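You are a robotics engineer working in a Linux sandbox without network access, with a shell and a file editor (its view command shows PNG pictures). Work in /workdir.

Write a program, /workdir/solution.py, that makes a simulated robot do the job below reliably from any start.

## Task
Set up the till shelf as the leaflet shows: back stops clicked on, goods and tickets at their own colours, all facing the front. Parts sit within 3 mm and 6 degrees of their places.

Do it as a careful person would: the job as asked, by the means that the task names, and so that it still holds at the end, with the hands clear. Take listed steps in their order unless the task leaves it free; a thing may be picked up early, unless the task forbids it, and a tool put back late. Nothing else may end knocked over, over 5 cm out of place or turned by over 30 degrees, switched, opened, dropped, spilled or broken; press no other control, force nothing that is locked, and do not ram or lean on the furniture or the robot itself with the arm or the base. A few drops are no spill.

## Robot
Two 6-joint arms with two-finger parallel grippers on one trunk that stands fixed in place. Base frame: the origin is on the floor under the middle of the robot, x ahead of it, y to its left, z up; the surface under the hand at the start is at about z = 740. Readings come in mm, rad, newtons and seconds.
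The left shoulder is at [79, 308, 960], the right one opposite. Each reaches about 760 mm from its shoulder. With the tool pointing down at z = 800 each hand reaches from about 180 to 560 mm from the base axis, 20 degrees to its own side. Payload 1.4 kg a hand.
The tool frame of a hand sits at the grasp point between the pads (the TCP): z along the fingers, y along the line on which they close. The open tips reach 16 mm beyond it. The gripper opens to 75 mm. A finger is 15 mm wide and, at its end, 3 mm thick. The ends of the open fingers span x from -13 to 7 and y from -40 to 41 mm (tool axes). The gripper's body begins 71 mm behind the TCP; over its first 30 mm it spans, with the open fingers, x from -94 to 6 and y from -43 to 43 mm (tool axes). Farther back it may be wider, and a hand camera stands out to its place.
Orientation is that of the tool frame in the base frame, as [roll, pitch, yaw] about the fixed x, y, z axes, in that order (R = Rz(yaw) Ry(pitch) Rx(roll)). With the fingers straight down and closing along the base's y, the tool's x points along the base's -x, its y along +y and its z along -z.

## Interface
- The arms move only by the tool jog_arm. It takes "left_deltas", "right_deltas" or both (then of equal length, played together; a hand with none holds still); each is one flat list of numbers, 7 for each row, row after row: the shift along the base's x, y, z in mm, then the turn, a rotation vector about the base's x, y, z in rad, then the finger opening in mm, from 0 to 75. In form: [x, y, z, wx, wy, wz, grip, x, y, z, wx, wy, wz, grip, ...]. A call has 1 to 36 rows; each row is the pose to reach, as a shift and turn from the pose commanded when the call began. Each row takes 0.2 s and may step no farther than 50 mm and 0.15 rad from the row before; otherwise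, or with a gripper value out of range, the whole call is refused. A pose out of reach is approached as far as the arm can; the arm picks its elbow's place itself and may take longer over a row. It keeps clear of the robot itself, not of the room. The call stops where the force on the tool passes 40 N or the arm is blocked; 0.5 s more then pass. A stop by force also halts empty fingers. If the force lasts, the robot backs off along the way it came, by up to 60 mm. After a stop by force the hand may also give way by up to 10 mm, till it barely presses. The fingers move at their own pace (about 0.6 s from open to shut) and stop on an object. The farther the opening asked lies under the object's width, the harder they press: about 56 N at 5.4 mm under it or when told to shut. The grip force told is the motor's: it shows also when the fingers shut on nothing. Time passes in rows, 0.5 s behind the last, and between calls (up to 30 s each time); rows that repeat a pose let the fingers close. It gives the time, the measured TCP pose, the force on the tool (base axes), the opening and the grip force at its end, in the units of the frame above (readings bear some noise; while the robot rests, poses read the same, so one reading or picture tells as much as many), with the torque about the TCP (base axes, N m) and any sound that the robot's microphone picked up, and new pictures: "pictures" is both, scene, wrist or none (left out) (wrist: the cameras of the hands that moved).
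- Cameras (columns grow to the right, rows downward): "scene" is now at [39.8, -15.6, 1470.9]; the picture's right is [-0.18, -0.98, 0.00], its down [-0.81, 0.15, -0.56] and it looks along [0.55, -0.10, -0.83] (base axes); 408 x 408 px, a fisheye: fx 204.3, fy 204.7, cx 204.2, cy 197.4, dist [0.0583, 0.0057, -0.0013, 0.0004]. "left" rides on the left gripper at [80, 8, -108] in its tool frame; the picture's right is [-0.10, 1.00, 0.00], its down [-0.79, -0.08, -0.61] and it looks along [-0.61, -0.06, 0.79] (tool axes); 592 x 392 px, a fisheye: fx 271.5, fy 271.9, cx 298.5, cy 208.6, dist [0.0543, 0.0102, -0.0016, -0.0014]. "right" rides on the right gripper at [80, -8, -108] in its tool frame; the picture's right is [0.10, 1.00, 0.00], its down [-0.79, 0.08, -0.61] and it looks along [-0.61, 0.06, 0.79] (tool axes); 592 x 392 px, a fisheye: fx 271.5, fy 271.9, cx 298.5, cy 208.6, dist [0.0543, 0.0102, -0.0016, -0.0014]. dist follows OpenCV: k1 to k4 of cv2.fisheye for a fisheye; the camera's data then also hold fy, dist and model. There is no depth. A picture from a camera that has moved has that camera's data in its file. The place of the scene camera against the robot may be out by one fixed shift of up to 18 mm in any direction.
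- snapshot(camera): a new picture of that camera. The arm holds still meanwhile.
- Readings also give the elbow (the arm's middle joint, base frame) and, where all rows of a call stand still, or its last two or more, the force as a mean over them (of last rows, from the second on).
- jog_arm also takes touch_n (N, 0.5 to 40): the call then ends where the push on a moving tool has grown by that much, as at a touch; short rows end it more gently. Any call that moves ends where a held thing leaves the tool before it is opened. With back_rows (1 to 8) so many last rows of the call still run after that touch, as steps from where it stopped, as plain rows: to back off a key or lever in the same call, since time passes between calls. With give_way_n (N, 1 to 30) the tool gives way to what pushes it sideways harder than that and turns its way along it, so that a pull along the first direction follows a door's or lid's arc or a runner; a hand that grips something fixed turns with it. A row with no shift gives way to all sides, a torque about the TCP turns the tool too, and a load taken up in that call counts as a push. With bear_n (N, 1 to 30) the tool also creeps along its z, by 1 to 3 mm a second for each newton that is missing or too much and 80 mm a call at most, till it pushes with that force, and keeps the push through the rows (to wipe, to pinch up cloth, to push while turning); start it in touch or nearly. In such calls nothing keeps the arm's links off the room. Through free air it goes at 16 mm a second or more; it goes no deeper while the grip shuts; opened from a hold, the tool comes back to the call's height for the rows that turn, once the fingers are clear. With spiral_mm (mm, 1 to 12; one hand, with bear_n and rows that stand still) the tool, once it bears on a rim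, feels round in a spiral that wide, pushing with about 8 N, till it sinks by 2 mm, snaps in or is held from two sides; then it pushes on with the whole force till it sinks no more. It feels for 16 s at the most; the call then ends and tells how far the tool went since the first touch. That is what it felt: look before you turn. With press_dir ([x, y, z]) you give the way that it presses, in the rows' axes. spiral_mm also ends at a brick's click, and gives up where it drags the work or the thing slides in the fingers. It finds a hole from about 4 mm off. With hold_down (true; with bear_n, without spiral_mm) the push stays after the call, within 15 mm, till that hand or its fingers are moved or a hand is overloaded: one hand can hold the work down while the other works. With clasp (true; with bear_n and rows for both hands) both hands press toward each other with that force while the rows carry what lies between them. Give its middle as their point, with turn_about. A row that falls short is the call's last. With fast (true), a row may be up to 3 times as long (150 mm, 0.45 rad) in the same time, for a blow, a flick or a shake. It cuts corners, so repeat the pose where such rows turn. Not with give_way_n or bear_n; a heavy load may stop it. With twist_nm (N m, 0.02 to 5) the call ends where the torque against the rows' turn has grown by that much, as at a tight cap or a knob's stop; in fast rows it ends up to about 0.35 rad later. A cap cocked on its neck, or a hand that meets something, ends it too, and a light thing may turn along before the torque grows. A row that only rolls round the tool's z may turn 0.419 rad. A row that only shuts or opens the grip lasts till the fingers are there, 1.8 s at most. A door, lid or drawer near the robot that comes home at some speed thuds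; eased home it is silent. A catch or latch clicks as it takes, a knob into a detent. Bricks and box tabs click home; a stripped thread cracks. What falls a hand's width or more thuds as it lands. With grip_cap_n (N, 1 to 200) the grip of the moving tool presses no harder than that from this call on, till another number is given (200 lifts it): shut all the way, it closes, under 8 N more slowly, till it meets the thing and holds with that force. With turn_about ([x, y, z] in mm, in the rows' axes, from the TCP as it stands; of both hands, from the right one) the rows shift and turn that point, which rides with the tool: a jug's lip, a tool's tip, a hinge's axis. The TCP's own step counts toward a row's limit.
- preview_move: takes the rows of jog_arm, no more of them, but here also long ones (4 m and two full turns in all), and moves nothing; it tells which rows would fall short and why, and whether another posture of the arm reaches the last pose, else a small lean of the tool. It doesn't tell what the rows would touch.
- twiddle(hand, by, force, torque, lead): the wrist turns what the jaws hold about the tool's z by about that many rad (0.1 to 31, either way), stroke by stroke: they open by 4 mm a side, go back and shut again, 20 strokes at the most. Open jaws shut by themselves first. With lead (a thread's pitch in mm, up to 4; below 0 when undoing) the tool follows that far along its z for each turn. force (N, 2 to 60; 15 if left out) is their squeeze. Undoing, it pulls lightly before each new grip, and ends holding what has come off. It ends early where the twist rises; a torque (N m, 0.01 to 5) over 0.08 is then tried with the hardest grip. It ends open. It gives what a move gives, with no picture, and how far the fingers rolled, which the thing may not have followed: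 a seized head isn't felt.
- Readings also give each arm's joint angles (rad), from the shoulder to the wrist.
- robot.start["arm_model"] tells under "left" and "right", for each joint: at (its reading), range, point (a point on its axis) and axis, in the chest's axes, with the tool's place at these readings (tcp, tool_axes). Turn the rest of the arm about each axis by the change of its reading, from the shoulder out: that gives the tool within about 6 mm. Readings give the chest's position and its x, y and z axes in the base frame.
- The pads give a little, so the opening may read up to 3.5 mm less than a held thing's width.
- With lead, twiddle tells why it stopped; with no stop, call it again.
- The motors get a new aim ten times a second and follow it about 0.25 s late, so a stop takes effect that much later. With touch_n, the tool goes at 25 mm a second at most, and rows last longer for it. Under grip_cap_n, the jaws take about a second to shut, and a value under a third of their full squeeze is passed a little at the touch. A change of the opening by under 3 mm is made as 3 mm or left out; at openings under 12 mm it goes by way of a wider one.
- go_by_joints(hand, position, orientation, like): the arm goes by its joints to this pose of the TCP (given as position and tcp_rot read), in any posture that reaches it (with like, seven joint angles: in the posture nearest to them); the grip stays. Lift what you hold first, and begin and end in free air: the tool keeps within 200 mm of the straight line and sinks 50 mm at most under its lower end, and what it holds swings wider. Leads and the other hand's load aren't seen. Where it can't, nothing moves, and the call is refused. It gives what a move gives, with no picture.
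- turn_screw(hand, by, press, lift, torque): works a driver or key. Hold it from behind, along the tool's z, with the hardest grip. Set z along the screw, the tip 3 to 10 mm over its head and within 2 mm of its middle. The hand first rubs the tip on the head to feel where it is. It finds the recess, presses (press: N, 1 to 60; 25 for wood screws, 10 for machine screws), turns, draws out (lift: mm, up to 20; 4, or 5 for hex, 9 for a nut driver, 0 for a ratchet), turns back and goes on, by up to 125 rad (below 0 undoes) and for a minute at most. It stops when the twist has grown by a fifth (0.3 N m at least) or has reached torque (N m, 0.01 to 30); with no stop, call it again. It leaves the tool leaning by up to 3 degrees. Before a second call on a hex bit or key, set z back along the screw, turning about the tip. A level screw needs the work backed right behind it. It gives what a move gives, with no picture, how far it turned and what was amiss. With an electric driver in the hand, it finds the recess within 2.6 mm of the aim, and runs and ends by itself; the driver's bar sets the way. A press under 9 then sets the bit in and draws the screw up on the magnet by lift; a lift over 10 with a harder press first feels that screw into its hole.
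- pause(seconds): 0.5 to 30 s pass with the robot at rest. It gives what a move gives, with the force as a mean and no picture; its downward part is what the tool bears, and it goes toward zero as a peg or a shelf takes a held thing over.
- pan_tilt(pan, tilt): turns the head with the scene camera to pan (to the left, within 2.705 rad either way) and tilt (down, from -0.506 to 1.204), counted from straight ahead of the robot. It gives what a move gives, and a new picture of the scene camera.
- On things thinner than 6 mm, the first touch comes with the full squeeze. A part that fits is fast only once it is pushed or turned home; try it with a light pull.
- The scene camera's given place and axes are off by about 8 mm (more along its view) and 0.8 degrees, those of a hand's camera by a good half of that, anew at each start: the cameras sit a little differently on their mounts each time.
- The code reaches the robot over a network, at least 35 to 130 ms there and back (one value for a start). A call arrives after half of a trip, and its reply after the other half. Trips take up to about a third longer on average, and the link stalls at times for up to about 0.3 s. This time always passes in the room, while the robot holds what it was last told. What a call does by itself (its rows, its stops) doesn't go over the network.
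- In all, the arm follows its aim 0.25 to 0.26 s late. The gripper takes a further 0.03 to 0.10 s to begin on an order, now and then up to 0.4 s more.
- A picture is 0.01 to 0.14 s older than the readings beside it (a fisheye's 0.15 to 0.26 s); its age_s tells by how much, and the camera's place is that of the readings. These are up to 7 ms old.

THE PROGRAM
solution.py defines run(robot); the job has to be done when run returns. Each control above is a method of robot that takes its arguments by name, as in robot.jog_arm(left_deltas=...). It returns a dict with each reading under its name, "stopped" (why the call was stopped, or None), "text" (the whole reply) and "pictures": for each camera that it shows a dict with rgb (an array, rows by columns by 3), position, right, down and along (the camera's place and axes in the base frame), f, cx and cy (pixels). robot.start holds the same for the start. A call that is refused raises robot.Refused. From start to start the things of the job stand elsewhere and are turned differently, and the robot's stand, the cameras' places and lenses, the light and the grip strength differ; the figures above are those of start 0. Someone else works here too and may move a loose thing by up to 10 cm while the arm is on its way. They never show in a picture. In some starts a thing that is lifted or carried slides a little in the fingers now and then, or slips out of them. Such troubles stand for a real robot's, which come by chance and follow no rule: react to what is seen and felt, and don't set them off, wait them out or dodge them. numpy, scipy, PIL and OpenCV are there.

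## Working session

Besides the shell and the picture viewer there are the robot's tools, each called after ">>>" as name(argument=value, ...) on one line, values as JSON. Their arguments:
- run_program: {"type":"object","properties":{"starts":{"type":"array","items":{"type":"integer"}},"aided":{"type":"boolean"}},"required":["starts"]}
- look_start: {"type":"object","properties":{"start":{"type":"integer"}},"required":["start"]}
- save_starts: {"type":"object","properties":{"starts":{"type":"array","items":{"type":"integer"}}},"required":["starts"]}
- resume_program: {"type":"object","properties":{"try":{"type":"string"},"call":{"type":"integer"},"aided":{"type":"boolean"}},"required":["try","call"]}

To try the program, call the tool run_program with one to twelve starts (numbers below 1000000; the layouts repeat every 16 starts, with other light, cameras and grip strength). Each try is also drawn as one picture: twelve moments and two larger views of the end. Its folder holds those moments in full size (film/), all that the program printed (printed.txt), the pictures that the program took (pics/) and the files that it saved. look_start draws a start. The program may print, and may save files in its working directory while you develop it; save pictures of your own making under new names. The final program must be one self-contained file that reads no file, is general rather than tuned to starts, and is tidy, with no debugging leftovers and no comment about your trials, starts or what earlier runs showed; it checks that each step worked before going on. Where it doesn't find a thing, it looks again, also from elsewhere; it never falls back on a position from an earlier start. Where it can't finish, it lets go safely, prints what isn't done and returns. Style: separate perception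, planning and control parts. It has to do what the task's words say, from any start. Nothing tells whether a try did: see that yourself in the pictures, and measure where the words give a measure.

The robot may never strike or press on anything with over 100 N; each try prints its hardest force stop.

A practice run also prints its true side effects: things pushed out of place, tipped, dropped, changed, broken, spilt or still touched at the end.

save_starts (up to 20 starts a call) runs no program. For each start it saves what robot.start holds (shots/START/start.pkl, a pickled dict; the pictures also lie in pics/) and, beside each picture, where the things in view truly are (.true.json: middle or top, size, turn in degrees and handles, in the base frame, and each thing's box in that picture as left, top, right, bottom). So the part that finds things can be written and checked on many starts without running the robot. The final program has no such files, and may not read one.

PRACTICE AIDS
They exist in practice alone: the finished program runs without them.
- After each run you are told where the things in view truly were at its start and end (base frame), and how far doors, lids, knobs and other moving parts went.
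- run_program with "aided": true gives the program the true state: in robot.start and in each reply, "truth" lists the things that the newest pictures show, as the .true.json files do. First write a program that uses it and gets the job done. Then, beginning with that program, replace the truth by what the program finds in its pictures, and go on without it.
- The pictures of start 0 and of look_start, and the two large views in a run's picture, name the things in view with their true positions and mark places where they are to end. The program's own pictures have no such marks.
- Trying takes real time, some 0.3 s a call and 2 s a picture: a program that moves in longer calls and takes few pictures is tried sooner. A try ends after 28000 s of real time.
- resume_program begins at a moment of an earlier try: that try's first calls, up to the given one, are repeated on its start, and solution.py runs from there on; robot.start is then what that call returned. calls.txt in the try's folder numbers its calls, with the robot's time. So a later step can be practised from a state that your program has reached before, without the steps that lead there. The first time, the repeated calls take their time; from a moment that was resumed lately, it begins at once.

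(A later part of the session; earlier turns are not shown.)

```bash
cd /workdir; cat src/e_planning.py src/b_models2.py
```

```text
# ======================================================================================
# Planning: grasps and routes
# ======================================================================================

STAND = Model([Solid(block((-150, 178), (-480, 480), (DESK_Z, 905)), DARK)])
HAND_BALLS = np.vstack([np.c_[grid([-78, -44, -10], [-31, 0, 31], [-87]), np.full(9, 19)],
                        [(-44, 0, -125, 38), (-44, 0, -166, 44), (15, 0, -120, 16), (45, 0, -120, 18),
                         (80, 0, -108, 26), (92, 0, -124, 26)]])
STANDOFF, LIFT, TRAVEL_MARGIN = 62.0, 30.0, 18.0
PARKED = {side: joints_for(side, pose((110, 510 * sign, 1030), tool_axes(76 * DEG * sign)))[0]
          for side, sign in SIGN.items()}


@functools.lru_cache(maxsize=None)
def hand_balls(opening):
    """The hand as balls (x, y, z, radius) in the tool's frame."""
    return np.vstack([skin(Model([Solid(shape, DARK) for shape in finger_shapes(opening)])), HAND_BALLS])


def loaded_balls(kind, grip):
    return np.vstack([hand_balls(kind.width), np.c_[apply(grip, kind.skin[:, :3]), kind.skin[:, 3]]])


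class Room:
    """The desk, the robot's stand and the things on the desk, as obstacles."""

    def __init__(self, things, arm):
        self.obstacles = [(thing.model, inverse(thing.place)) for thing in things]
        self.obstacles.append((STAND, pose(-arm.errors[6:])))

    def clearance(self, tools, balls):
        """For each pose of the tool, the least gap around the balls, up to 30 mm."""
        tools = np.array(tools)
        centres = balls[:, :3] @ tools[:, :3, :3].transpose(0, 2, 1) + tools[:, None, :3, 3]
        radii = np.broadcast_to(balls[:, 3], centres.shape[:2])
        gaps = np.minimum(centres[..., 2] - DESK_Z - radii, 30)
        corners = block(*np.c_[centres.min((0, 1)) - 75, centres.max((0, 1)) + 75])
        for model, to_model in self.obstacles:
            low, high, around = model.low.min(0), model.high.max(0), apply(to_model, corners)
            if np.all(around.min(0) < high) and np.all(around.max(0) > low):
                local = apply(to_model, centres)
                boxed = np.linalg.norm(np.maximum(np.maximum(low - local, local - high), 0), axis=2) - radii
                near = boxed <= np.maximum(gaps.min(1, keepdims=True), 0)
                if near.any():
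                    gaps[near] = np.minimum(gaps[near], model.distance(local[near]) - radii[near])
        return gaps.min(1)


def tightness(gap):
    return np.inf if gap < -0.8 else max(10 - gap, 0) ** 2 / 4 + 10 * max(0.5 - gap, 0)


def way_out(arm, room, tool, opening):
    """The cost and the end of the best straight way on which the open hand leaves a pose, or comes to it."""
    best = np.inf, None
    for preference, share in enumerate((0.65, 1.0, 0.2)):
        back = unit((1 - share) * UP - share * tool[:3, 2])
        tools = [shifted(tool, back * length) for length in np.linspace(0, STANDOFF, 6)]
        if arm.reach(tools[-1])[1] >= 0:
            gaps = room.clearance(tools, hand_balls(opening))
            cost = tightness(gaps.min()) + tightness(gaps[2:].min()) + preference
            if cost < best[0]:
                best = cost, tools[-1]
            if cost < preference + 1:
                break
    return best


class Transfer:
    """One way to bring a part to a goal: the arm, the tool's pose on the part, and where it comes from."""

    def __init__(self, arm, part, goal, grasp, standoff, cost):
        self.arm, self.part, self.goal, self.grasp, self.standoff, self.cost = arm, part, goal, grasp, standoff, cost


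def grasp_at(kind, yaw, tilt):
    return pose(kind.hold, tool_axes(yaw, tilt)) @ pose(-kind.pad)


def front_grasps(goal):
    """The grasps, each with a cost, in which the hand camera sees a part's front and the shelf under it."""
    return [(abs(tilt - 22 * DEG) / (5 * DEG) + (max(tilt - 38 * DEG, 0) / (5 * DEG)) ** 2 + abs(yaw) / (10 * DEG),
             grasp_at(goal.kind, yaw, tilt)) for yaw, tilt in itertools.product(goal.kind.yaws, goal.kind.tilts)
            if not (goal.clicks and tilt > 46 * DEG)]


def free_grasps(arm, things, part):
    """The grasps from any side that this arm has on a part, each with a cost."""
    room, kind, grasps = Room(things, arm), part.kind, []
    for yaw, tilt in grid(np.arange(0, 360, 15 if kind.capped else 180), np.arange(-140, 141, 5)) * DEG:
        grasp = grasp_at(kind, yaw, tilt)
        tool = part.place @ grasp
        if tool[2, 2] < -0.1 and abs(tool[2, 1]) < 0.4:
            joints, spare = arm.reach(tool)
            if spare >= 0 and way_out(arm, room, tool, kind.opening)[0] < 60:
                grasps.append((2 * np.abs(joints[4:]).sum() + 10 * abs(tool[2, 1]) + 2 * tilt ** 2, grasp))
    return sorted(grasps, key=lambda grasp: grasp[0])[:40]


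def plan_direct(arm, things, part, goal, grasps):
    """The best transfer by this arm with one of these grasps, or None."""
    kind, best, options = part.kind, None, []
    others = [thing for thing in things if thing is not part]
    before, after = Room(things, arm), Room(others + [Thing(kind.name, kind.model, goal.place)], arm)
    ends = [goal.place, goal.at(goal.hover), part.place, shifted(part.place, LIFT * UP)]
    for cost, grasp in grasps:
        spares = list(itertools.takewhile(lambda spare: spare >= 0, (arm.reach(end @ grasp)[1] for end in ends)))
        if len(spares) == len(ends):
            options.append((cost + max(25 - min(spares), 0) ** 2 / 100, grasp))
    for cost, grasp in sorted(options, key=lambda option: option[0]):
        if best and cost >= best.cost:
            break
        taking, standoff = way_out(arm, before, part.place @ grasp, kind.opening)
        if taking < np.inf:
            cost += taking + way_out(arm, after, goal.place @ grasp, kind.release)[0]
            if cost < (best.cost if best else np.inf):
                best = Transfer(arm, part, goal, grasp, standoff, cost)
    return best


def resting_spots(things, part, farthest=500):
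    """Free spots on the near part of the desk, the nearest to the part first."""
    spots = grid(np.arange(350, farthest, 40.0), np.arange(-480, 721, 40.0), [DESK_Z + 10])
    for thing in things:
        if thing is not part:
            spots = spots[thing.model.distance(apply(inverse(thing.place), spots)) > part.model.radius + 20]
    return spots[np.argsort(np.linalg.norm(spots - part.place[:3, 3], axis=1)), :2]


def cheapest(transfers):
    return min(filter(None, transfers), key=lambda transfer: transfer.cost, default=None)


def plan_righting(arms, things, part):
    """A transfer on the desk that stands a part up or turns it toward the front, or None.
    A part that cannot be stood up from where it lies is laid down nearer, with its top toward the side."""
    kind, spots = part.kind, resting_spots(things, part, 600)
    grasps = {arm: free_grasps(arm, things, part) for arm in arms}
    worst = np.inf if lies(part.place) else abs(yaw_of(part.place)) - 20 * DEG
    choices = [[place for spot in spots[:100:3] for place in standing(spot, {-yaw, yaw})]
               for yaw in np.arange(0, 181, 22.5) * DEG if yaw < worst]
    if lies(part.place):
        flat = Rotation.align_vectors([(-1, 0, 0), UP], [UP, part.place[2, :3]], (np.inf, 1))[0].as_matrix()
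        choices += [[lying(kind.model, turn(side * heading * UP) @ flat, spot)
                     for spot in spots[spots[:, 0] < 480][:60:3] for side in (-1, 1)]
                    for heading in np.array([70, 100, 40, 130, 160]) * DEG]
    for places in choices:
        transfers = list(filter(None, (plan_direct(arm, things, part, resting_goal(kind, place), grasps[arm])
                                       for arm in arms if grasps[arm] for place in places)))
        for transfer in transfers:
            transfer.cost += norm((transfer.goal.place - part.place)[:2, 3]) / 25
        if transfers and cheapest(transfers).cost < 80:
            return cheapest(transfers)
    return None


def plan_transfer(arms, things, part, goal, favourite=None):
    """A transfer to the goal, or to a spot on the desk that is a step toward it, or None."""
    def best_of(things, part, goal):
        transfers = list(filter(None, (plan_direct(arm, things, part, goal, front_grasps(goal)) for arm in arms)))
        for transfer in transfers:
            transfer.cost += 6 * (favourite is not None and transfer.arm is not favourite)
        return cheapest(transfers)

    if part.kind.stands and (lies(part.place) or abs(yaw_of(part.place)) > 95 * DEG):
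        return plan_righting(arms, things, part)
    direct = best_of(things, part, goal)
    if direct:
        return direct
    relays, others = [], [thing for thing in things if thing is not part]
    spots = resting_spots(things, part)
    for spot in spots[np.argsort(np.linalg.norm(spots - (part.place[:2, 3] + goal.place[:2, 3]) / 2, axis=1))]:
        rest = resting_goal(part.kind, upright(*spot, DESK_Z, yaw_of(goal.place)))
        rested = Part(part.kind, rest.place, None)
        second = best_of(others + [rested], rested, goal)
        first = second and best_of(things, part, rest)
        if first:
            first.cost += second.cost + 40
            relays.append(first)
            if len(relays) == 6:
                break
    if not relays and part.kind.stands and abs(yaw_of(part.place)) > 50 * DEG:
        return plan_righting(arms, things, part)
    return cheapest(relays)


def choose_part(arms, things, parts, goals, limit=np.inf):
    """The least cost, if under the limit, of filling these goals in turn, and the part for the first of them."""
    if not goals:
        return 0.0, None
    goal, options, chosen = goals[0], [], None
    for part in parts:
        if part.kind is goal.kind:
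            transfer = plan_transfer(arms, things, part, goal)
            options.append((transfer.cost if transfer else 500 + 100 * len(goals), part))
    for cost, part in sorted(options, key=lambda option: option[0]) or [(0.0, None)]:
        if cost < limit:
            after = [thing for thing in things if thing is not part] + [Thing(goal.name, goal.kind.model, goal.place)]
            cost += choose_part(arms, after, [other for other in parts if other is not part], goals[1:], limit - cost)[0]
            if cost < limit:
                limit, chosen = cost, part
    return (limit, chosen) if chosen or not options else (np.inf, None)


def can_place(arm, room, goal, grip):
    """Whether the arm reaches a goal with a part as it holds it, with room for the hand."""
    tool = goal.place @ inverse(grip)
    return arm.reach(tool)[1] > -7 and room.clearance([tool], hand_balls(goal.kind.width))[0] > -2.5


def plan_rests(arm, things, part, grip):
    """Places where a held part can be set aside, the best first."""
    room = Room([thing for thing in things if thing is not part], arm)
    rests = [resting_goal(part.kind, place) for spot in resting_spots(things, part, 640)
             for place in standing(spot, np.array([0, -25, 25]) * DEG)]
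    if not part.kind.stands and can_place(arm, room, rack_goal(part.kind, part.home), grip):
        yield rack_goal(part.kind, part.home)
    for rest in rests:
        tools = [rest.at(offset) @ inverse(grip) for offset in ((0, 0, 0), rest.hover)]
        if min(arm.reach(tool)[1] for tool in tools) > 8 and room.clearance(tools, HAND_BALLS).min() > 20:
            yield rest


def sampled(arm, vias, spacing=11.0):
    """Poses of the tool along straight lines in joint space, and the way gone up to each."""
    tools = [arm.tool(vias[0])]
    for start, end in zip(vias, vias[1:]):
        count = int(max(distance_between(arm.tool(end), tools[-1]), 250 * np.abs(end - start).max()) / spacing) + 1
        tools += [arm.tool(joints) for joints in np.linspace(start, end, count + 1)[1:]]
    return tools, np.r_[0, np.cumsum(np.linalg.norm(np.diff(np.array(tools)[:, :3, 3], axis=0), axis=1))]


def plan_route(arm, room, start, end, balls):
    """The vias in joint space of a short route that keeps clear of all things, or None."""
    first, last = arm.tool(start), arm.tool(end)
    first_gap, last_gap = room.clearance([first, last], balls)

    def shortfall(vias):
        tools, gone = sampled(arm, [start] + vias + [end])
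        needed = np.minimum(np.minimum(first_gap + 0.25 * np.maximum(gone - 25, 0),
                                       last_gap + 0.25 * np.maximum(gone[-1] - gone - 25, 0)) - 1, TRAVEL_MARGIN)
        gaps = room.clearance(tools, balls)
        return (needed - gaps + 3 * np.maximum(np.minimum(needed, 2) - gaps, 0)).max()

    def raised(tool, rise, back=0.0):
        inward = unit((shoulder(arm.side) - tool[:3, 3]) * [1, 1, 0])
        return [arm.reach(shifted(tool, rise * UP + back * inward))[0]] if rise or back else []

    def length(vias):
        return np.linalg.norm(np.diff([arm.tool(joints)[:3, 3] for joints in [start] + vias + [end]], axis=0),
                              axis=1).sum() + 25 * len(vias)

    lowest = min((tool[2, :3] @ balls[:, :3].T + tool[2, 3] - balls[:, 3]).min() for tool in (first, last))
    routes = [[]]
    for height in min(first[2, 3], last[2, 3]) - lowest + DESK_Z + np.array([70, 110, 150, 185, 230]):
        rises = [max(height - tool[2, 3], 0) for tool in (first, last)]
        for out, into in itertools.product((0, 1, 2), repeat=2):
            routes.append(raised(first, rises[0] * (out > 0), 70 * (out == 2))
                          + raised(last, rises[1] * (into > 0), 70 * (into == 2)))
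    best, best_shortfall = None, np.inf
    for vias in sorted({np.array(vias).tobytes(): vias for vias in routes}.values(), key=length):
        lacking = shortfall(vias)
        if lacking < best_shortfall:
            best, best_shortfall = vias, lacking
        if lacking < 0.5:
            return vias + [end]
    chance = np.random.default_rng(0)
    for _ in range(150):
        vias = [np.clip(via + chance.normal(0, chance.choice([0, 0.05, 0.15]), 6), JOINT_LOW + [0, 0, 0.15, 0, 0, 0],
                        JOINT_HIGH) for via in (best if len(best) > 1 else np.linspace(start, end, 5)[1:-1])]
        lacking = shortfall(vias)
        if lacking < best_shortfall:
            best, best_shortfall = vias, lacking
        if best_shortfall < 1.5:
            break
    return best + [end] if best_shortfall < 7 else None


def vantage(arm, point, height=225.0, swing=0.0):
    """Joint readings from which the hand camera looks down on a point."""
    away = point - shoulder(arm.side)
    yaw = np.arctan2(away[1], away[0]) + swing
    position = np.r_[point[:2] - 120 * np.array([np.cos(yaw), np.sin(yaw)]), DESK_Z + height]
    return arm.reach(pose(position, tool_axes(yaw, 15 * DEG)))[0]
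# ======================================================================================
# The leaflet: what goes where, in which order, and how each part is handled
# ======================================================================================

SHIFT_ALLOWED, TURN_ALLOWED = 2.6, 4.5 * DEG
# How far the place of a thing may be off: x, y, z, roll, pitch, yaw.
SPREAD_GUESSED = np.array([8, 8, 0.05, 0.01 * DEG, 0.01 * DEG, 20 * DEG])
SPREAD_STANDING = np.array([2.5, 2.5, 0.05, 0.01 * DEG, 0.01 * DEG, 4 * DEG])
SPREAD_RACKED = np.array([1.0, 1.0, 0.2, 1.0 * DEG, 0.8 * DEG, 0.7 * DEG])
SPREAD_SHELVED = np.array([1.3, 1.3, 0.1, 0.1 * DEG, 0.1 * DEG, 2 * DEG])
SPREAD_SLOTTED = np.array([0.8, 0.4, 0.1, 4 * DEG, 0.1 * DEG, 0.3 * DEG])
SPREAD_POCKETED = np.array([0.25, 0.5, 0.1, 0.3 * DEG, 6 * DEG, 0.7 * DEG])
SPREAD_ADRIFT = np.array([1.5, 1.5, 1.5, 1.5 * DEG, 2 * DEG, 2.5 * DEG])
SPREAD_FALLEN = np.array([4, 4, 8, 7 * DEG, 7 * DEG, 7 * DEG])
SPREAD_HELD = np.array([0.9, 0.4, 0.8, 0.6 * DEG, 2.0 * DEG, 0.8 * DEG])
SPREAD_SLIPPED = np.array([3.0, 0.4, 3.0, 0.6 * DEG, 5 * DEG, 1.0 * DEG])


def standing(spot, yaws):
    return [upright(*spot, DESK_Z, yaw) for yaw in yaws]


def lying(model, rotation, spot=(0, 0)):
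    """The pose of a model that is turned so, with its middle over a spot and its lowest point on the desk."""
    return pose(np.r_[spot - (rotation @ model.centre)[:2], DESK_Z - (model.points @ rotation[2]).min()], rotation)


class Kind:
    """A kind of part. The fingers close along its y, with a point of their pads at the point where it is held.
    The openings are those for taking it and for letting it go. In its place it has some play, and may lean.
    Fallen over, it lies on one of so many sides."""

    def __init__(self, name, model, hold, width, openings, squeeze, weight, yaws=(0,), tilts=(10, 86),
                 pad=(0.7, 0, 8), play=SPREAD_SHELVED, lean=3.0, sides=2):
        self.name, self.model, self.skin = name, model, skin(model)
        self.hold, self.pad = np.array(hold, float), np.array(pad, float)
        self.width, (self.opening, self.release), self.squeeze = width, openings, squeeze
        self.weight, self.yaws, self.tilts = weight, np.array(yaws) * DEG, np.arange(*tilts, 5) * DEG
        self.play, self.lean, self.stands, self.capped = play, lean * DEG, play is SPREAD_SHELVED, len(yaws) > 1
        self.fallen = [lying(model, turn(heading * UP) @ turn((0, -np.pi / 2, 0)) @ turn(side * UP))
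                       for heading in ALL_YAWS for side in np.arange(sides) * 2 * np.pi / sides]


ALL_YAWS = np.arange(-180, 180, 20) * DEG
CAP_YAWS = (0, -12, 12, -24, 24, -36, 36)
DIVIDER_KIND = Kind('divider', DIVIDER, (-22, 0, 41), 3.0, (26, 18), 200, 0.25, play=SPREAD_SLOTTED, lean=8)
STOP_KIND = Kind('back stop', BACK_STOP, (-10, 0, 62), 39.8, (62, 44), 200, 0.15, sides=4)
GOODS_KINDS = {
    BLUE: Kind('blue box', GOODS[BLUE], (17.1, 0, 108), 49.8, (72, 62), 22, 0.3, sides=4),
    GREEN: Kind('green bottle', GOODS[GREEN], (0, 0, 115), 23.9, (54, 40), 45, 1.0, CAP_YAWS),
    PINK: Kind('pink bottle', GOODS[PINK], (0, 0, 111), 28.1, (58, 44), 45, 1.0, CAP_YAWS, sides=6),
}
TICKET_KINDS = {colour: Kind(COLOUR_NAMES[colour] + ' ticket', TICKETS[colour], (2.3, 0, 28), 48.0, (57, 66), 35, 0.0,
                             tilts=(38, 54), pad=(-5.4, 0, 16), play=SPREAD_POCKETED, lean=2.4)
                for colour in (BLUE, GREEN, PINK)}


class Gate:
    """A narrow spot on a part's way down: its offset from the place, the leeway in x, y, roll, pitch and yaw,
    and how far the part has to sink to be through. With no depth, the gate is the floor. With slack, its height
    is known only that well."""

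    def __init__(self, offset, leeway, depth=None, slack=0.0):
        self.offset, self.depth, self.slack = np.array(offset, float), depth, slack
        self.leeway = np.array(leeway) * [1, 1, DEG, DEG, DEG]

    def left(self, kind, offset):
        """How far a part with this offset has yet to sink till all of its foot is through, or touches the floor."""
        slant = np.abs(offset[[4, 3]] * kind.model.high[0, :2]).max()
        if self.depth is None:
            return offset[2] - min(slant, 1.0) - 1.0
        return offset[2] + slant - self.offset[2] + self.depth


class Goal:
    """A place for a part, with the offset from which it is lowered through its gates, and the push and the roll
    with which it is seated."""

    def __init__(self, name, kind, place, hover, gates, push=3.0, roll=0.0, clicks=False):
        self.name, self.kind, self.place, self.hover = name, kind, place, np.array(hover, float)
        self.gates, self.push, self.clicks = gates, push, clicks
        self.seat = place @ pose((0, 0, -0.5 if push else 0), turn((roll, 0, 0)))
        self.part, self.done, self.viewpoint = None, False, None

    def at(self, offset):
        return shifted(self.place, turn(yaw_of(self.place) * UP) @ offset)

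    def offset_of(self, part):
        """The twist by which a part's foot is off, in the goal's axes."""
        return difference(inverse(self.place) @ part.place, pose())

    def met_by(self, part):
        offset = self.offset_of(part)
        return norm(offset[:3]) < SHIFT_ALLOWED and norm(offset[3:5]) < part.kind.lean and abs(offset[5]) < TURN_ALLOWED

    def settled(self, part):
        """Where a part that is let go here comes to rest."""
        offset = self.offset_of(part) * part.kind.stands
        return self.place @ upright(offset[0], offset[1], 0, offset[5])


def goods_goal(shelf, colour, row):
    """Two goods share the room between the back stop and the comb evenly."""
    kind, depth = GOODS_KINDS[colour], 2 * GOODS[colour].high[0, 0]
    back = PEG_X[colour] - STOP_SOCKET_X + STOP_FRONT_X
    gap = (back + COMB_X - 2 * depth) / 3
    x = back - gap - depth / 2 - (row == 'front') * (gap + depth)
    outward = {PINK: 1, BLUE: 0, GREEN: -1}[colour]
    leeway = (2.5, 1.5, 1.2, 2, 2.5) if outward else (2.5, 0.9, 1.2, 2, 1.5)
    gates = [Gate((-5, 5 * outward, DIVIDER_HEIGHT), leeway, 2)]
    if outward:
        gates.append(Gate((-4, -0.7 * outward, WALL_TOP_Z - FLOOR_Z), (2.5, 0.8, 1.2, 2, 2.5), 2))
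    if row == 'front':
        gates.append(Gate((1.1, 0, COMB_TOP_Z - FLOOR_Z), (0.9, 2, 1.5, 1, 1.5), 2.5))
    gates.append(Gate((0, 0, 0), (3.0 if row == 'front' else 0.9, 1.1, 1.5, 1.6, 2.5)))
    return Goal(f'{row} {kind.name}', kind, shelf @ pose((x, LANE_Y[colour], FLOOR_Z)), (-16, 7 * outward, 76), gates)


def leaflet(shelf):
    """The leaflet's steps, each as a list of goals. The dividers have play in their slots, and are let go
    leaning outward so that they leave the middle lane open."""
    dividers = [Goal(f'{side} divider', DIVIDER_KIND, shelf @ pose((0, y, FLOOR_Z)), (0, 0, 34),
                     [Gate((0, 0, LIP_TOP_Z - FLOOR_Z), (0.7, 0.8, 1.8, 1.6, 0.5), 1.5)], 4.0, roll * DEG)
                for side, y, roll in (('right', DIVIDER_Y[1], 2.5), ('left', DIVIDER_Y[0], -2.5))]
    stops = [Goal(f'back stop of the {COLOUR_NAMES[colour]} lane', STOP_KIND,
                  shelf @ pose((PEG_X[colour] - STOP_SOCKET_X, LANE_Y[colour], FLOOR_Z)), (0, 0, 68),
                  [Gate((0, 0, PEG_HEIGHT), (0.6, 0.6, 1.2, 1.2, 1.5), 1.3)], clicks=True)
             for colour in (GREEN, BLUE, PINK)]
    rear, front = ([goods_goal(shelf, colour, row) for colour in GOODS_KINDS] for row in ('rear', 'front'))
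    tickets = [Goal(kind.name, kind, shelf @ pose((POCKET_X, LANE_Y[colour], POCKET_FLOOR_Z)), (-8, 0, 28),
                    [Gate((-0.5, 0, POCKET_TOP_Z - POCKET_FLOOR_Z), (0.9, 0.8, 1.4, 2, 1.4), 3.5)], 0.0)
               for colour, kind in TICKET_KINDS.items()]
    return [dividers, stops, rear, front, tickets]


def mouth(goal, dividers):
    """How far to the side of a goal the middle between the dividers' upper edges is."""
    return np.mean([apply(inverse(goal.place) @ divider.place, DIVIDER_HEIGHT * UP)[1] for divider in dividers])


def resting_goal(kind, place):
    """A place on the desk where a part is set down to be taken anew."""
    return Goal('desk', kind, place, (0, 0, 22), [Gate((0, 0, 0), (6, 6, 2, 2, 6), slack=5)], 2.0)


def rack_goal(kind, slot):
    """A slot of a rack, where a part is put back."""
    gate = (Gate((0, 0, 20), (1, 0.8, 1.8, 1.6, 0.7), 4) if kind is DIVIDER_KIND
            else Gate((0, 0, 11), (0.9, 0.8, 1.4, 2, 1.4), 3.5))
    return Goal('rack', kind, slot, (0, 0, 34), [gate], 0.0)
```

```bash
cd /workdir; cat src/a_geometry.py src/b_models.py | grep -v '^$' | cut -c1-170
```

```text
"""Sets up the till shelf: dividers, back stops, two rows of goods, price tickets.
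Units are mm, rad, N and s. A pose is a 4 x 4 matrix. The parts of this file are
geometry, models of the things, perception, planning, control and the job itself.
"""
import functools
import itertools
import re
import cv2
import numpy as np
from scipy.spatial import ConvexHull
from scipy.spatial.transform import Rotation
DEG = np.pi / 180
UP = np.array([0.0, 0.0, 1.0])
# ======================================================================================
# Geometry
# ======================================================================================
def turn(vector):
    return Rotation.from_rotvec(np.asarray(vector, float)).as_matrix()
def turn_vector(matrix):
    return Rotation.from_matrix(matrix[:3, :3]).as_rotvec()
def pose(position=(0, 0, 0), rotation=None):
    result = np.eye(4)
    result[:3, 3] = position
    if rotation is not None:
        result[:3, :3] = rotation
    return result
def upright(x, y, z, yaw=0.0):
    return pose((x, y, z), turn((0, 0, yaw)))
def inverse(frame):
    return pose(-frame[:3, :3].T @ frame[:3, 3], frame[:3, :3].T)
def apply(frame, points):
    return np.asarray(points, float) @ frame[:3, :3].T + frame[:3, 3]
def shifted(frame, shift):
    return pose(frame[:3, 3] + shift, frame[:3, :3])
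def nudged(frame, twist):
    """The frame shifted by twist[:3] and turned about its origin by twist[3:], in outer axes."""
    return pose(frame[:3, 3] + twist[:3], turn(twist[3:]) @ frame[:3, :3])
def difference(frame, reference):
    """The twist that nudges the reference onto the frame."""
    return np.r_[frame[:3, 3] - reference[:3, 3], turn_vector(frame[:3, :3] @ reference[:3, :3].T)]
def distance_between(frame, reference):
    """The way from one pose to another in mm, where a turn counts as its arc at 300 mm."""
    twist = difference(frame, reference)
    return max(norm(twist[:3]), 300 * norm(twist[3:]))
def yaw_of(frame):
    return np.arctan2(frame[1, 0] - frame[0, 1], frame[0, 0] + frame[1, 1])
def lean_of(frame):
    return np.arccos(np.clip(frame[2, 2], -1, 1))
def lies(frame):
    return lean_of(frame) > 15 * DEG
def norm(vector):
    return float(np.linalg.norm(vector))
def unit(vectors):
    return vectors / np.maximum(np.linalg.norm(vectors, axis=-1, keepdims=True), 1e-12)
class Solid:
    """A convex solid of one colour. Its outline is used for fitting if it is traced."""
    def __init__(self, points, colour, traced=True):
        self.points, self.colour, self.traced = np.asarray(points, float), colour, traced
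        hull = ConvexHull(self.points)
        scaled = hull.equations * [1, 1, 1, 0.02]
        face = np.argmax(np.abs(scaled[:, None] - scaled[None]).max(2) < 1e-4, 1)
        firsts, face = np.unique(face, return_inverse=True)
        self.normals, self.offsets = hull.equations[firsts, :3], hull.equations[firsts, 3]
        self.edges = np.array([(*np.delete(hull.simplices[i], k), face[i], face[j])
                               for i, row in enumerate(hull.neighbors) for k, j in enumerate(row)
                               if face[i] < face[j]])
        self.low, self.high = self.points.min(0), self.points.max(0)
class Model:
    """A rigid thing made of convex solids."""
    def __init__(self, solids):
        self.solids = solids
        self.low = np.array([s.low for s in solids])
        self.high = np.array([s.high for s in solids])
        self.colours = np.array([s.colour for s in solids])
        self.points = np.vstack([s.points for s in solids])
        self.normals = np.vstack([s.normals for s in solids])
        self.offsets = np.concatenate([s.offsets for s in solids])
        first_point = np.cumsum([0] + [len(s.points) for s in solids])
        self.first_face = np.cumsum([0] + [len(s.offsets) for s in solids])
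        self.edges = np.vstack([np.c_[s.edges[:, :2] + first_point[i], s.edges[:, 2:] + self.first_face[i],
                                      np.full(len(s.edges), i)] for i, s in enumerate(solids)])
        self.edges = self.edges[np.array([s.traced for s in solids])[self.edges[:, 4]]]
        self.sharp = np.sum(self.normals[self.edges[:, 2]] * self.normals[self.edges[:, 3]], 1) < np.cos(35 * DEG)
        self.centre = (self.low.min(0) + self.high.max(0)) / 2
        self.radius = np.linalg.norm(self.points - self.centre, axis=1).max()
    def cast(self, origin, rays):
        """For each ray from the origin: how far it runs, and the solid that it meets."""
        depth, solid = np.full(len(rays), np.inf), np.full(len(rays), -1)
        to_centre = self.centre - origin
        near = np.flatnonzero(to_centre @ to_centre - np.maximum(rays @ to_centre, 0) ** 2 < self.radius ** 2)
        if not len(near):
            return depth, solid
        slope = (1 / np.where(np.abs(rays[near]) < 1e-9, 1e-9, rays[near])).astype(np.float32).T[:, None, :]
        a = (self.low - 0.01 - origin).astype(np.float32).T[:, :, None] * slope
        b = (self.high + 0.01 - origin).astype(np.float32).T[:, :, None] * slope
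        boxed = np.maximum(np.minimum(a, b).max(0), 0) < np.maximum(a, b).min(0)
        for i in np.flatnonzero(boxed.any(1)):
            chosen, body = near[boxed[i]], self.solids[i]
            rate = rays[chosen] @ body.normals.T
            reach = -(body.normals @ origin + body.offsets) / np.where(np.abs(rate) < 1e-12, 1e-12, rate)
            entry = np.where(rate < 0, reach, -np.inf).max(1)
            hit = (entry > 0) & (entry < np.where(rate >= 0, reach, np.inf).min(1)) & (entry < depth[chosen])
            depth[chosen[hit]], solid[chosen[hit]] = entry[hit], i
        return depth, solid
    def distance(self, points):
        """How far each point is from the model; below zero inside it."""
        outside = np.maximum(np.maximum(self.low[:, None] - points, points - self.high[:, None]), 0)
        by_planes = np.maximum.reduceat(points @ self.normals.T + self.offsets, self.first_face[:-1], axis=1).T
        by_boxes = np.linalg.norm(outside, axis=2)
        return np.where(by_planes > 0, np.maximum(by_planes, by_boxes), by_planes).min(0)
def skin(model, spacing=7.0):
    """Points along all edges of a model, as balls without a radius."""
    points = np.vstack([np.linspace(a, b, int(norm(b - a) / spacing) + 2)
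                        for solid in model.solids for a, b in solid.points[solid.edges[:, :2]]])
    points = points[np.unique(np.rint(1.5 * points / spacing), axis=0, return_index=True)[1]]
    return np.c_[points, np.zeros(len(points))]
def grid(*axes):
    return np.stack(np.meshgrid(*axes, indexing='ij'), -1).reshape(-1, len(axes))
def block(x, y, z):
    return list(itertools.product(x, y, z))
def ring(half_x, half_y, z, count=28):
    angles = np.arange(count) * 2 * np.pi / count
    return list(np.c_[half_x * np.cos(angles), half_y * np.sin(angles), np.full(count, z)])
def front_arc(half_x, half_y, half_angle, heights, count=11):
    angles = np.linspace(-half_angle, half_angle, count)
    return [(-half_x * np.cos(a), half_y * np.sin(a), z) for z in heights for a in angles]
# ======================================================================================
# Models of the things. Each has its origin under its middle and its front toward -x.
# ======================================================================================
WHITE, DARK, PINK, BLUE, GREEN, ORANGE, WOOD, SLATE, PALE = range(9)
UNKNOWN, MASKED = -1, -2
COLOUR_NAMES = {PINK: 'pink', BLUE: 'blue', GREEN: 'green'}
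DESK_Z = 740.0
FLOOR_Z = 23.8
COMB_X, COMB_TOP_Z = 74.8, 37.7
LIP_X, LIP_TOP_Z = 84.4, 41.9
WALL_Y, WALL_TOP_Z = 103.3, 68.8
POCKET_X, POCKET_FLOOR_Z, POCKET_TOP_Z = -92.3, 8.0, 19.9
PEG_HEIGHT = 10.0
LANE_Y = {PINK: 76.9, BLUE: 7.0, GREEN: -69.9}
PEG_X = {PINK: 41.8, BLUE: 13.8, GREEN: 17.7}
DIVIDER_Y, DIVIDER_HEIGHT = (49.0, -35.0), 55.0
RACK_Z = 8.0
DIVIDER_RACK_Y = (157.0, 203.0)
TICKET_RACK_X, TICKET_RACK_Y = (-75.0, -15.0, 45.0), 275.0
STOP_FRONT_X, STOP_SOCKET_X = -11.4, 1.3
def shelf_model():
    solids = [Solid(block((-86.7, 86.7), (-106.6, 106.6), (2.3, FLOOR_Z)), WHITE),
              Solid(block((-97.9, -86.7), (-106.6, 106.6), (2.3, POCKET_FLOOR_Z)), ORANGE)]
    for side in (-1, 1):
        comb = (side * COMB_X, side * LIP_X)
        solids += [Solid(block((-86.7, 86.7), (side * WALL_Y, side * 106.6), (FLOOR_Z, WALL_TOP_Z)), WHITE),
                   Solid(block((side * LIP_X, side * 86.7), (-WALL_Y, WALL_Y), (FLOOR_Z, LIP_TOP_Z)), WHITE)]
        solids += [Solid(block(comb, (y - 5.15, y + 5.15), (FLOOR_Z, 33.5))
                         + block(comb, (y - 3.4, y + 3.4), (COMB_TOP_Z,)), WHITE) for y in 14.0 * np.arange(-7, 8)]
    for colour, stripe in ((PINK, (49.5, 102.3)), (BLUE, (-33.2, 46.9)), (GREEN, (-102.3, -35.8))):
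        x, y = PEG_X[colour], LANE_Y[colour]
        solids += [Solid(block((-COMB_X, COMB_X), stripe, (FLOOR_Z - 1, FLOOR_Z + 0.1)), colour),
                   Solid(block((x - 6, x + 6), (y - 6, y + 6), (FLOOR_Z, FLOOR_Z + PEG_HEIGHT)), SLATE)]
        for side in (-1, 1):
            outer, length = POCKET_X + side * 5.6, (y - 28, y + 28)
            solids += [Solid(block((outer, POCKET_X + side * 2.0), length, (POCKET_FLOOR_Z, 17.5))
                             + block((outer, POCKET_X + side * 4.4), length, (POCKET_TOP_Z,)), ORANGE),
                       Solid(block((POCKET_X - 4.4, POCKET_X + 4.4), (y + side * 24.5, y + side * 28),
                                   (POCKET_FLOOR_Z, 17.5))
                             + block((POCKET_X - 4.4, POCKET_X + 4.4), (y + side * 26.9, y + side * 28),
                                     (POCKET_TOP_Z - 0.05,)), ORANGE)]
    return Model(solids)
def racks_model():
    """The two wooden racks beside the shelf, in the shelf's frame."""
    shapes = [block((-95, 95), (141, 219), (0, RACK_Z)), block((-95, 58), (242, 308), (0, RACK_Z))]
    shapes += [block((-89.5, 89.5), (y - 7, y + 7), (RACK_Z, 28)) for y in DIVIDER_RACK_Y]
    shapes += [block((x - 7, x + 7), (244, 306), (RACK_Z, 19)) for x in TICKET_RACK_X]
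    return Model([Solid(shape, WOOD, traced=False) for shape in shapes])
def ticket_model(colour):
    return Model([Solid(block((-1.5, 1.5), (-23.9, 23.9), (0.4, 41.7)), colour),
                  Solid(block((-1.6, -1.4), (-21.1, 21.1), (14.1, 28.4)), PALE)])
def bottle_model(colour, body, neck, cap, label):
    """Body and neck are (half depth, half width, top), the cap (radius, top), the label its two heights."""
    return Model([Solid(ring(*body[:2], 0) + ring(*body) + ring(*neck), colour),
                  Solid(ring(cap[0], cap[0], neck[2]) + ring(cap[0], *cap), PALE),
                  Solid(front_arc(body[0] + 0.3, body[1] + 0.3, 54.5 * DEG, label), PALE)])
def finger_shapes(opening, padding=0.0):
    """The two fingers in the tool's frame, each as a tip and a root."""
    shapes = []
    for side in (-1, 1):
        tip, kink, root = (block((x0 - padding, x1 + padding),
                                 (side * (opening / 2 - padding), side * (opening / 2 + thick + padding)), (z,))
                           for x0, x1, thick, z in ((-5.4, 6.8, 2.74, 16 + padding), (-25.5, 6.8, 7.43, -10.8),
                                                    (-56.7, 7.3, 26.6, -58)))
        root[1] = (root[1][0], side * (opening / 2 + 12 + padding), -58)
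        shapes += [tip + kink, kink + root]
    return shapes
SHELF, RACKS = shelf_model(), racks_model()
DIVIDER = Model([Solid(block((-83, 83), (-1.5, 1.5), (0, 28.5))
                       + block((-65.3, 65.3), (-1.5, 1.5), (DIVIDER_HEIGHT,)), SLATE)])
BACK_STOP = Model([Solid(block((STOP_FRONT_X, -8.6), (-19.95, 19.95), (0, 67.7)), ORANGE),
                   Solid(block((-8.6, 11.2), (-10, 10), (0, 29.7)), ORANGE),
                   Solid(block((-8.6, 10.6), (-1.3, 1.3), (29.7,)) + block((-8.6,), (-1.3, 1.3), (51.4,)), ORANGE)])
GOODS = {
    PINK: bottle_model(PINK, (25.05, 25.05, 81.2), (13.9, 13.9, 97.6), (14.0, 121.6), (17.2, 67.6)),
    BLUE: Model([Solid(block((-17.95, 17.95), (-37.7, 37.7), (0, 91.3)), BLUE),
                 Solid(block((16.35, 17.95), (-24.7, 24.7), (91.3, 117.5)), BLUE),
                 Solid(block((-18.05, -17), (-30.5, 30.5), (17.4, 64.2)), PALE)]),
    GREEN: bottle_model(GREEN, (19.0, 31.4, 84.4), (11.9, 15.25, 102.0), (12.1, 124.6), (15.3, 72.0)),
}
TICKETS = {colour: ticket_model(colour) for colour in LANE_Y}
```

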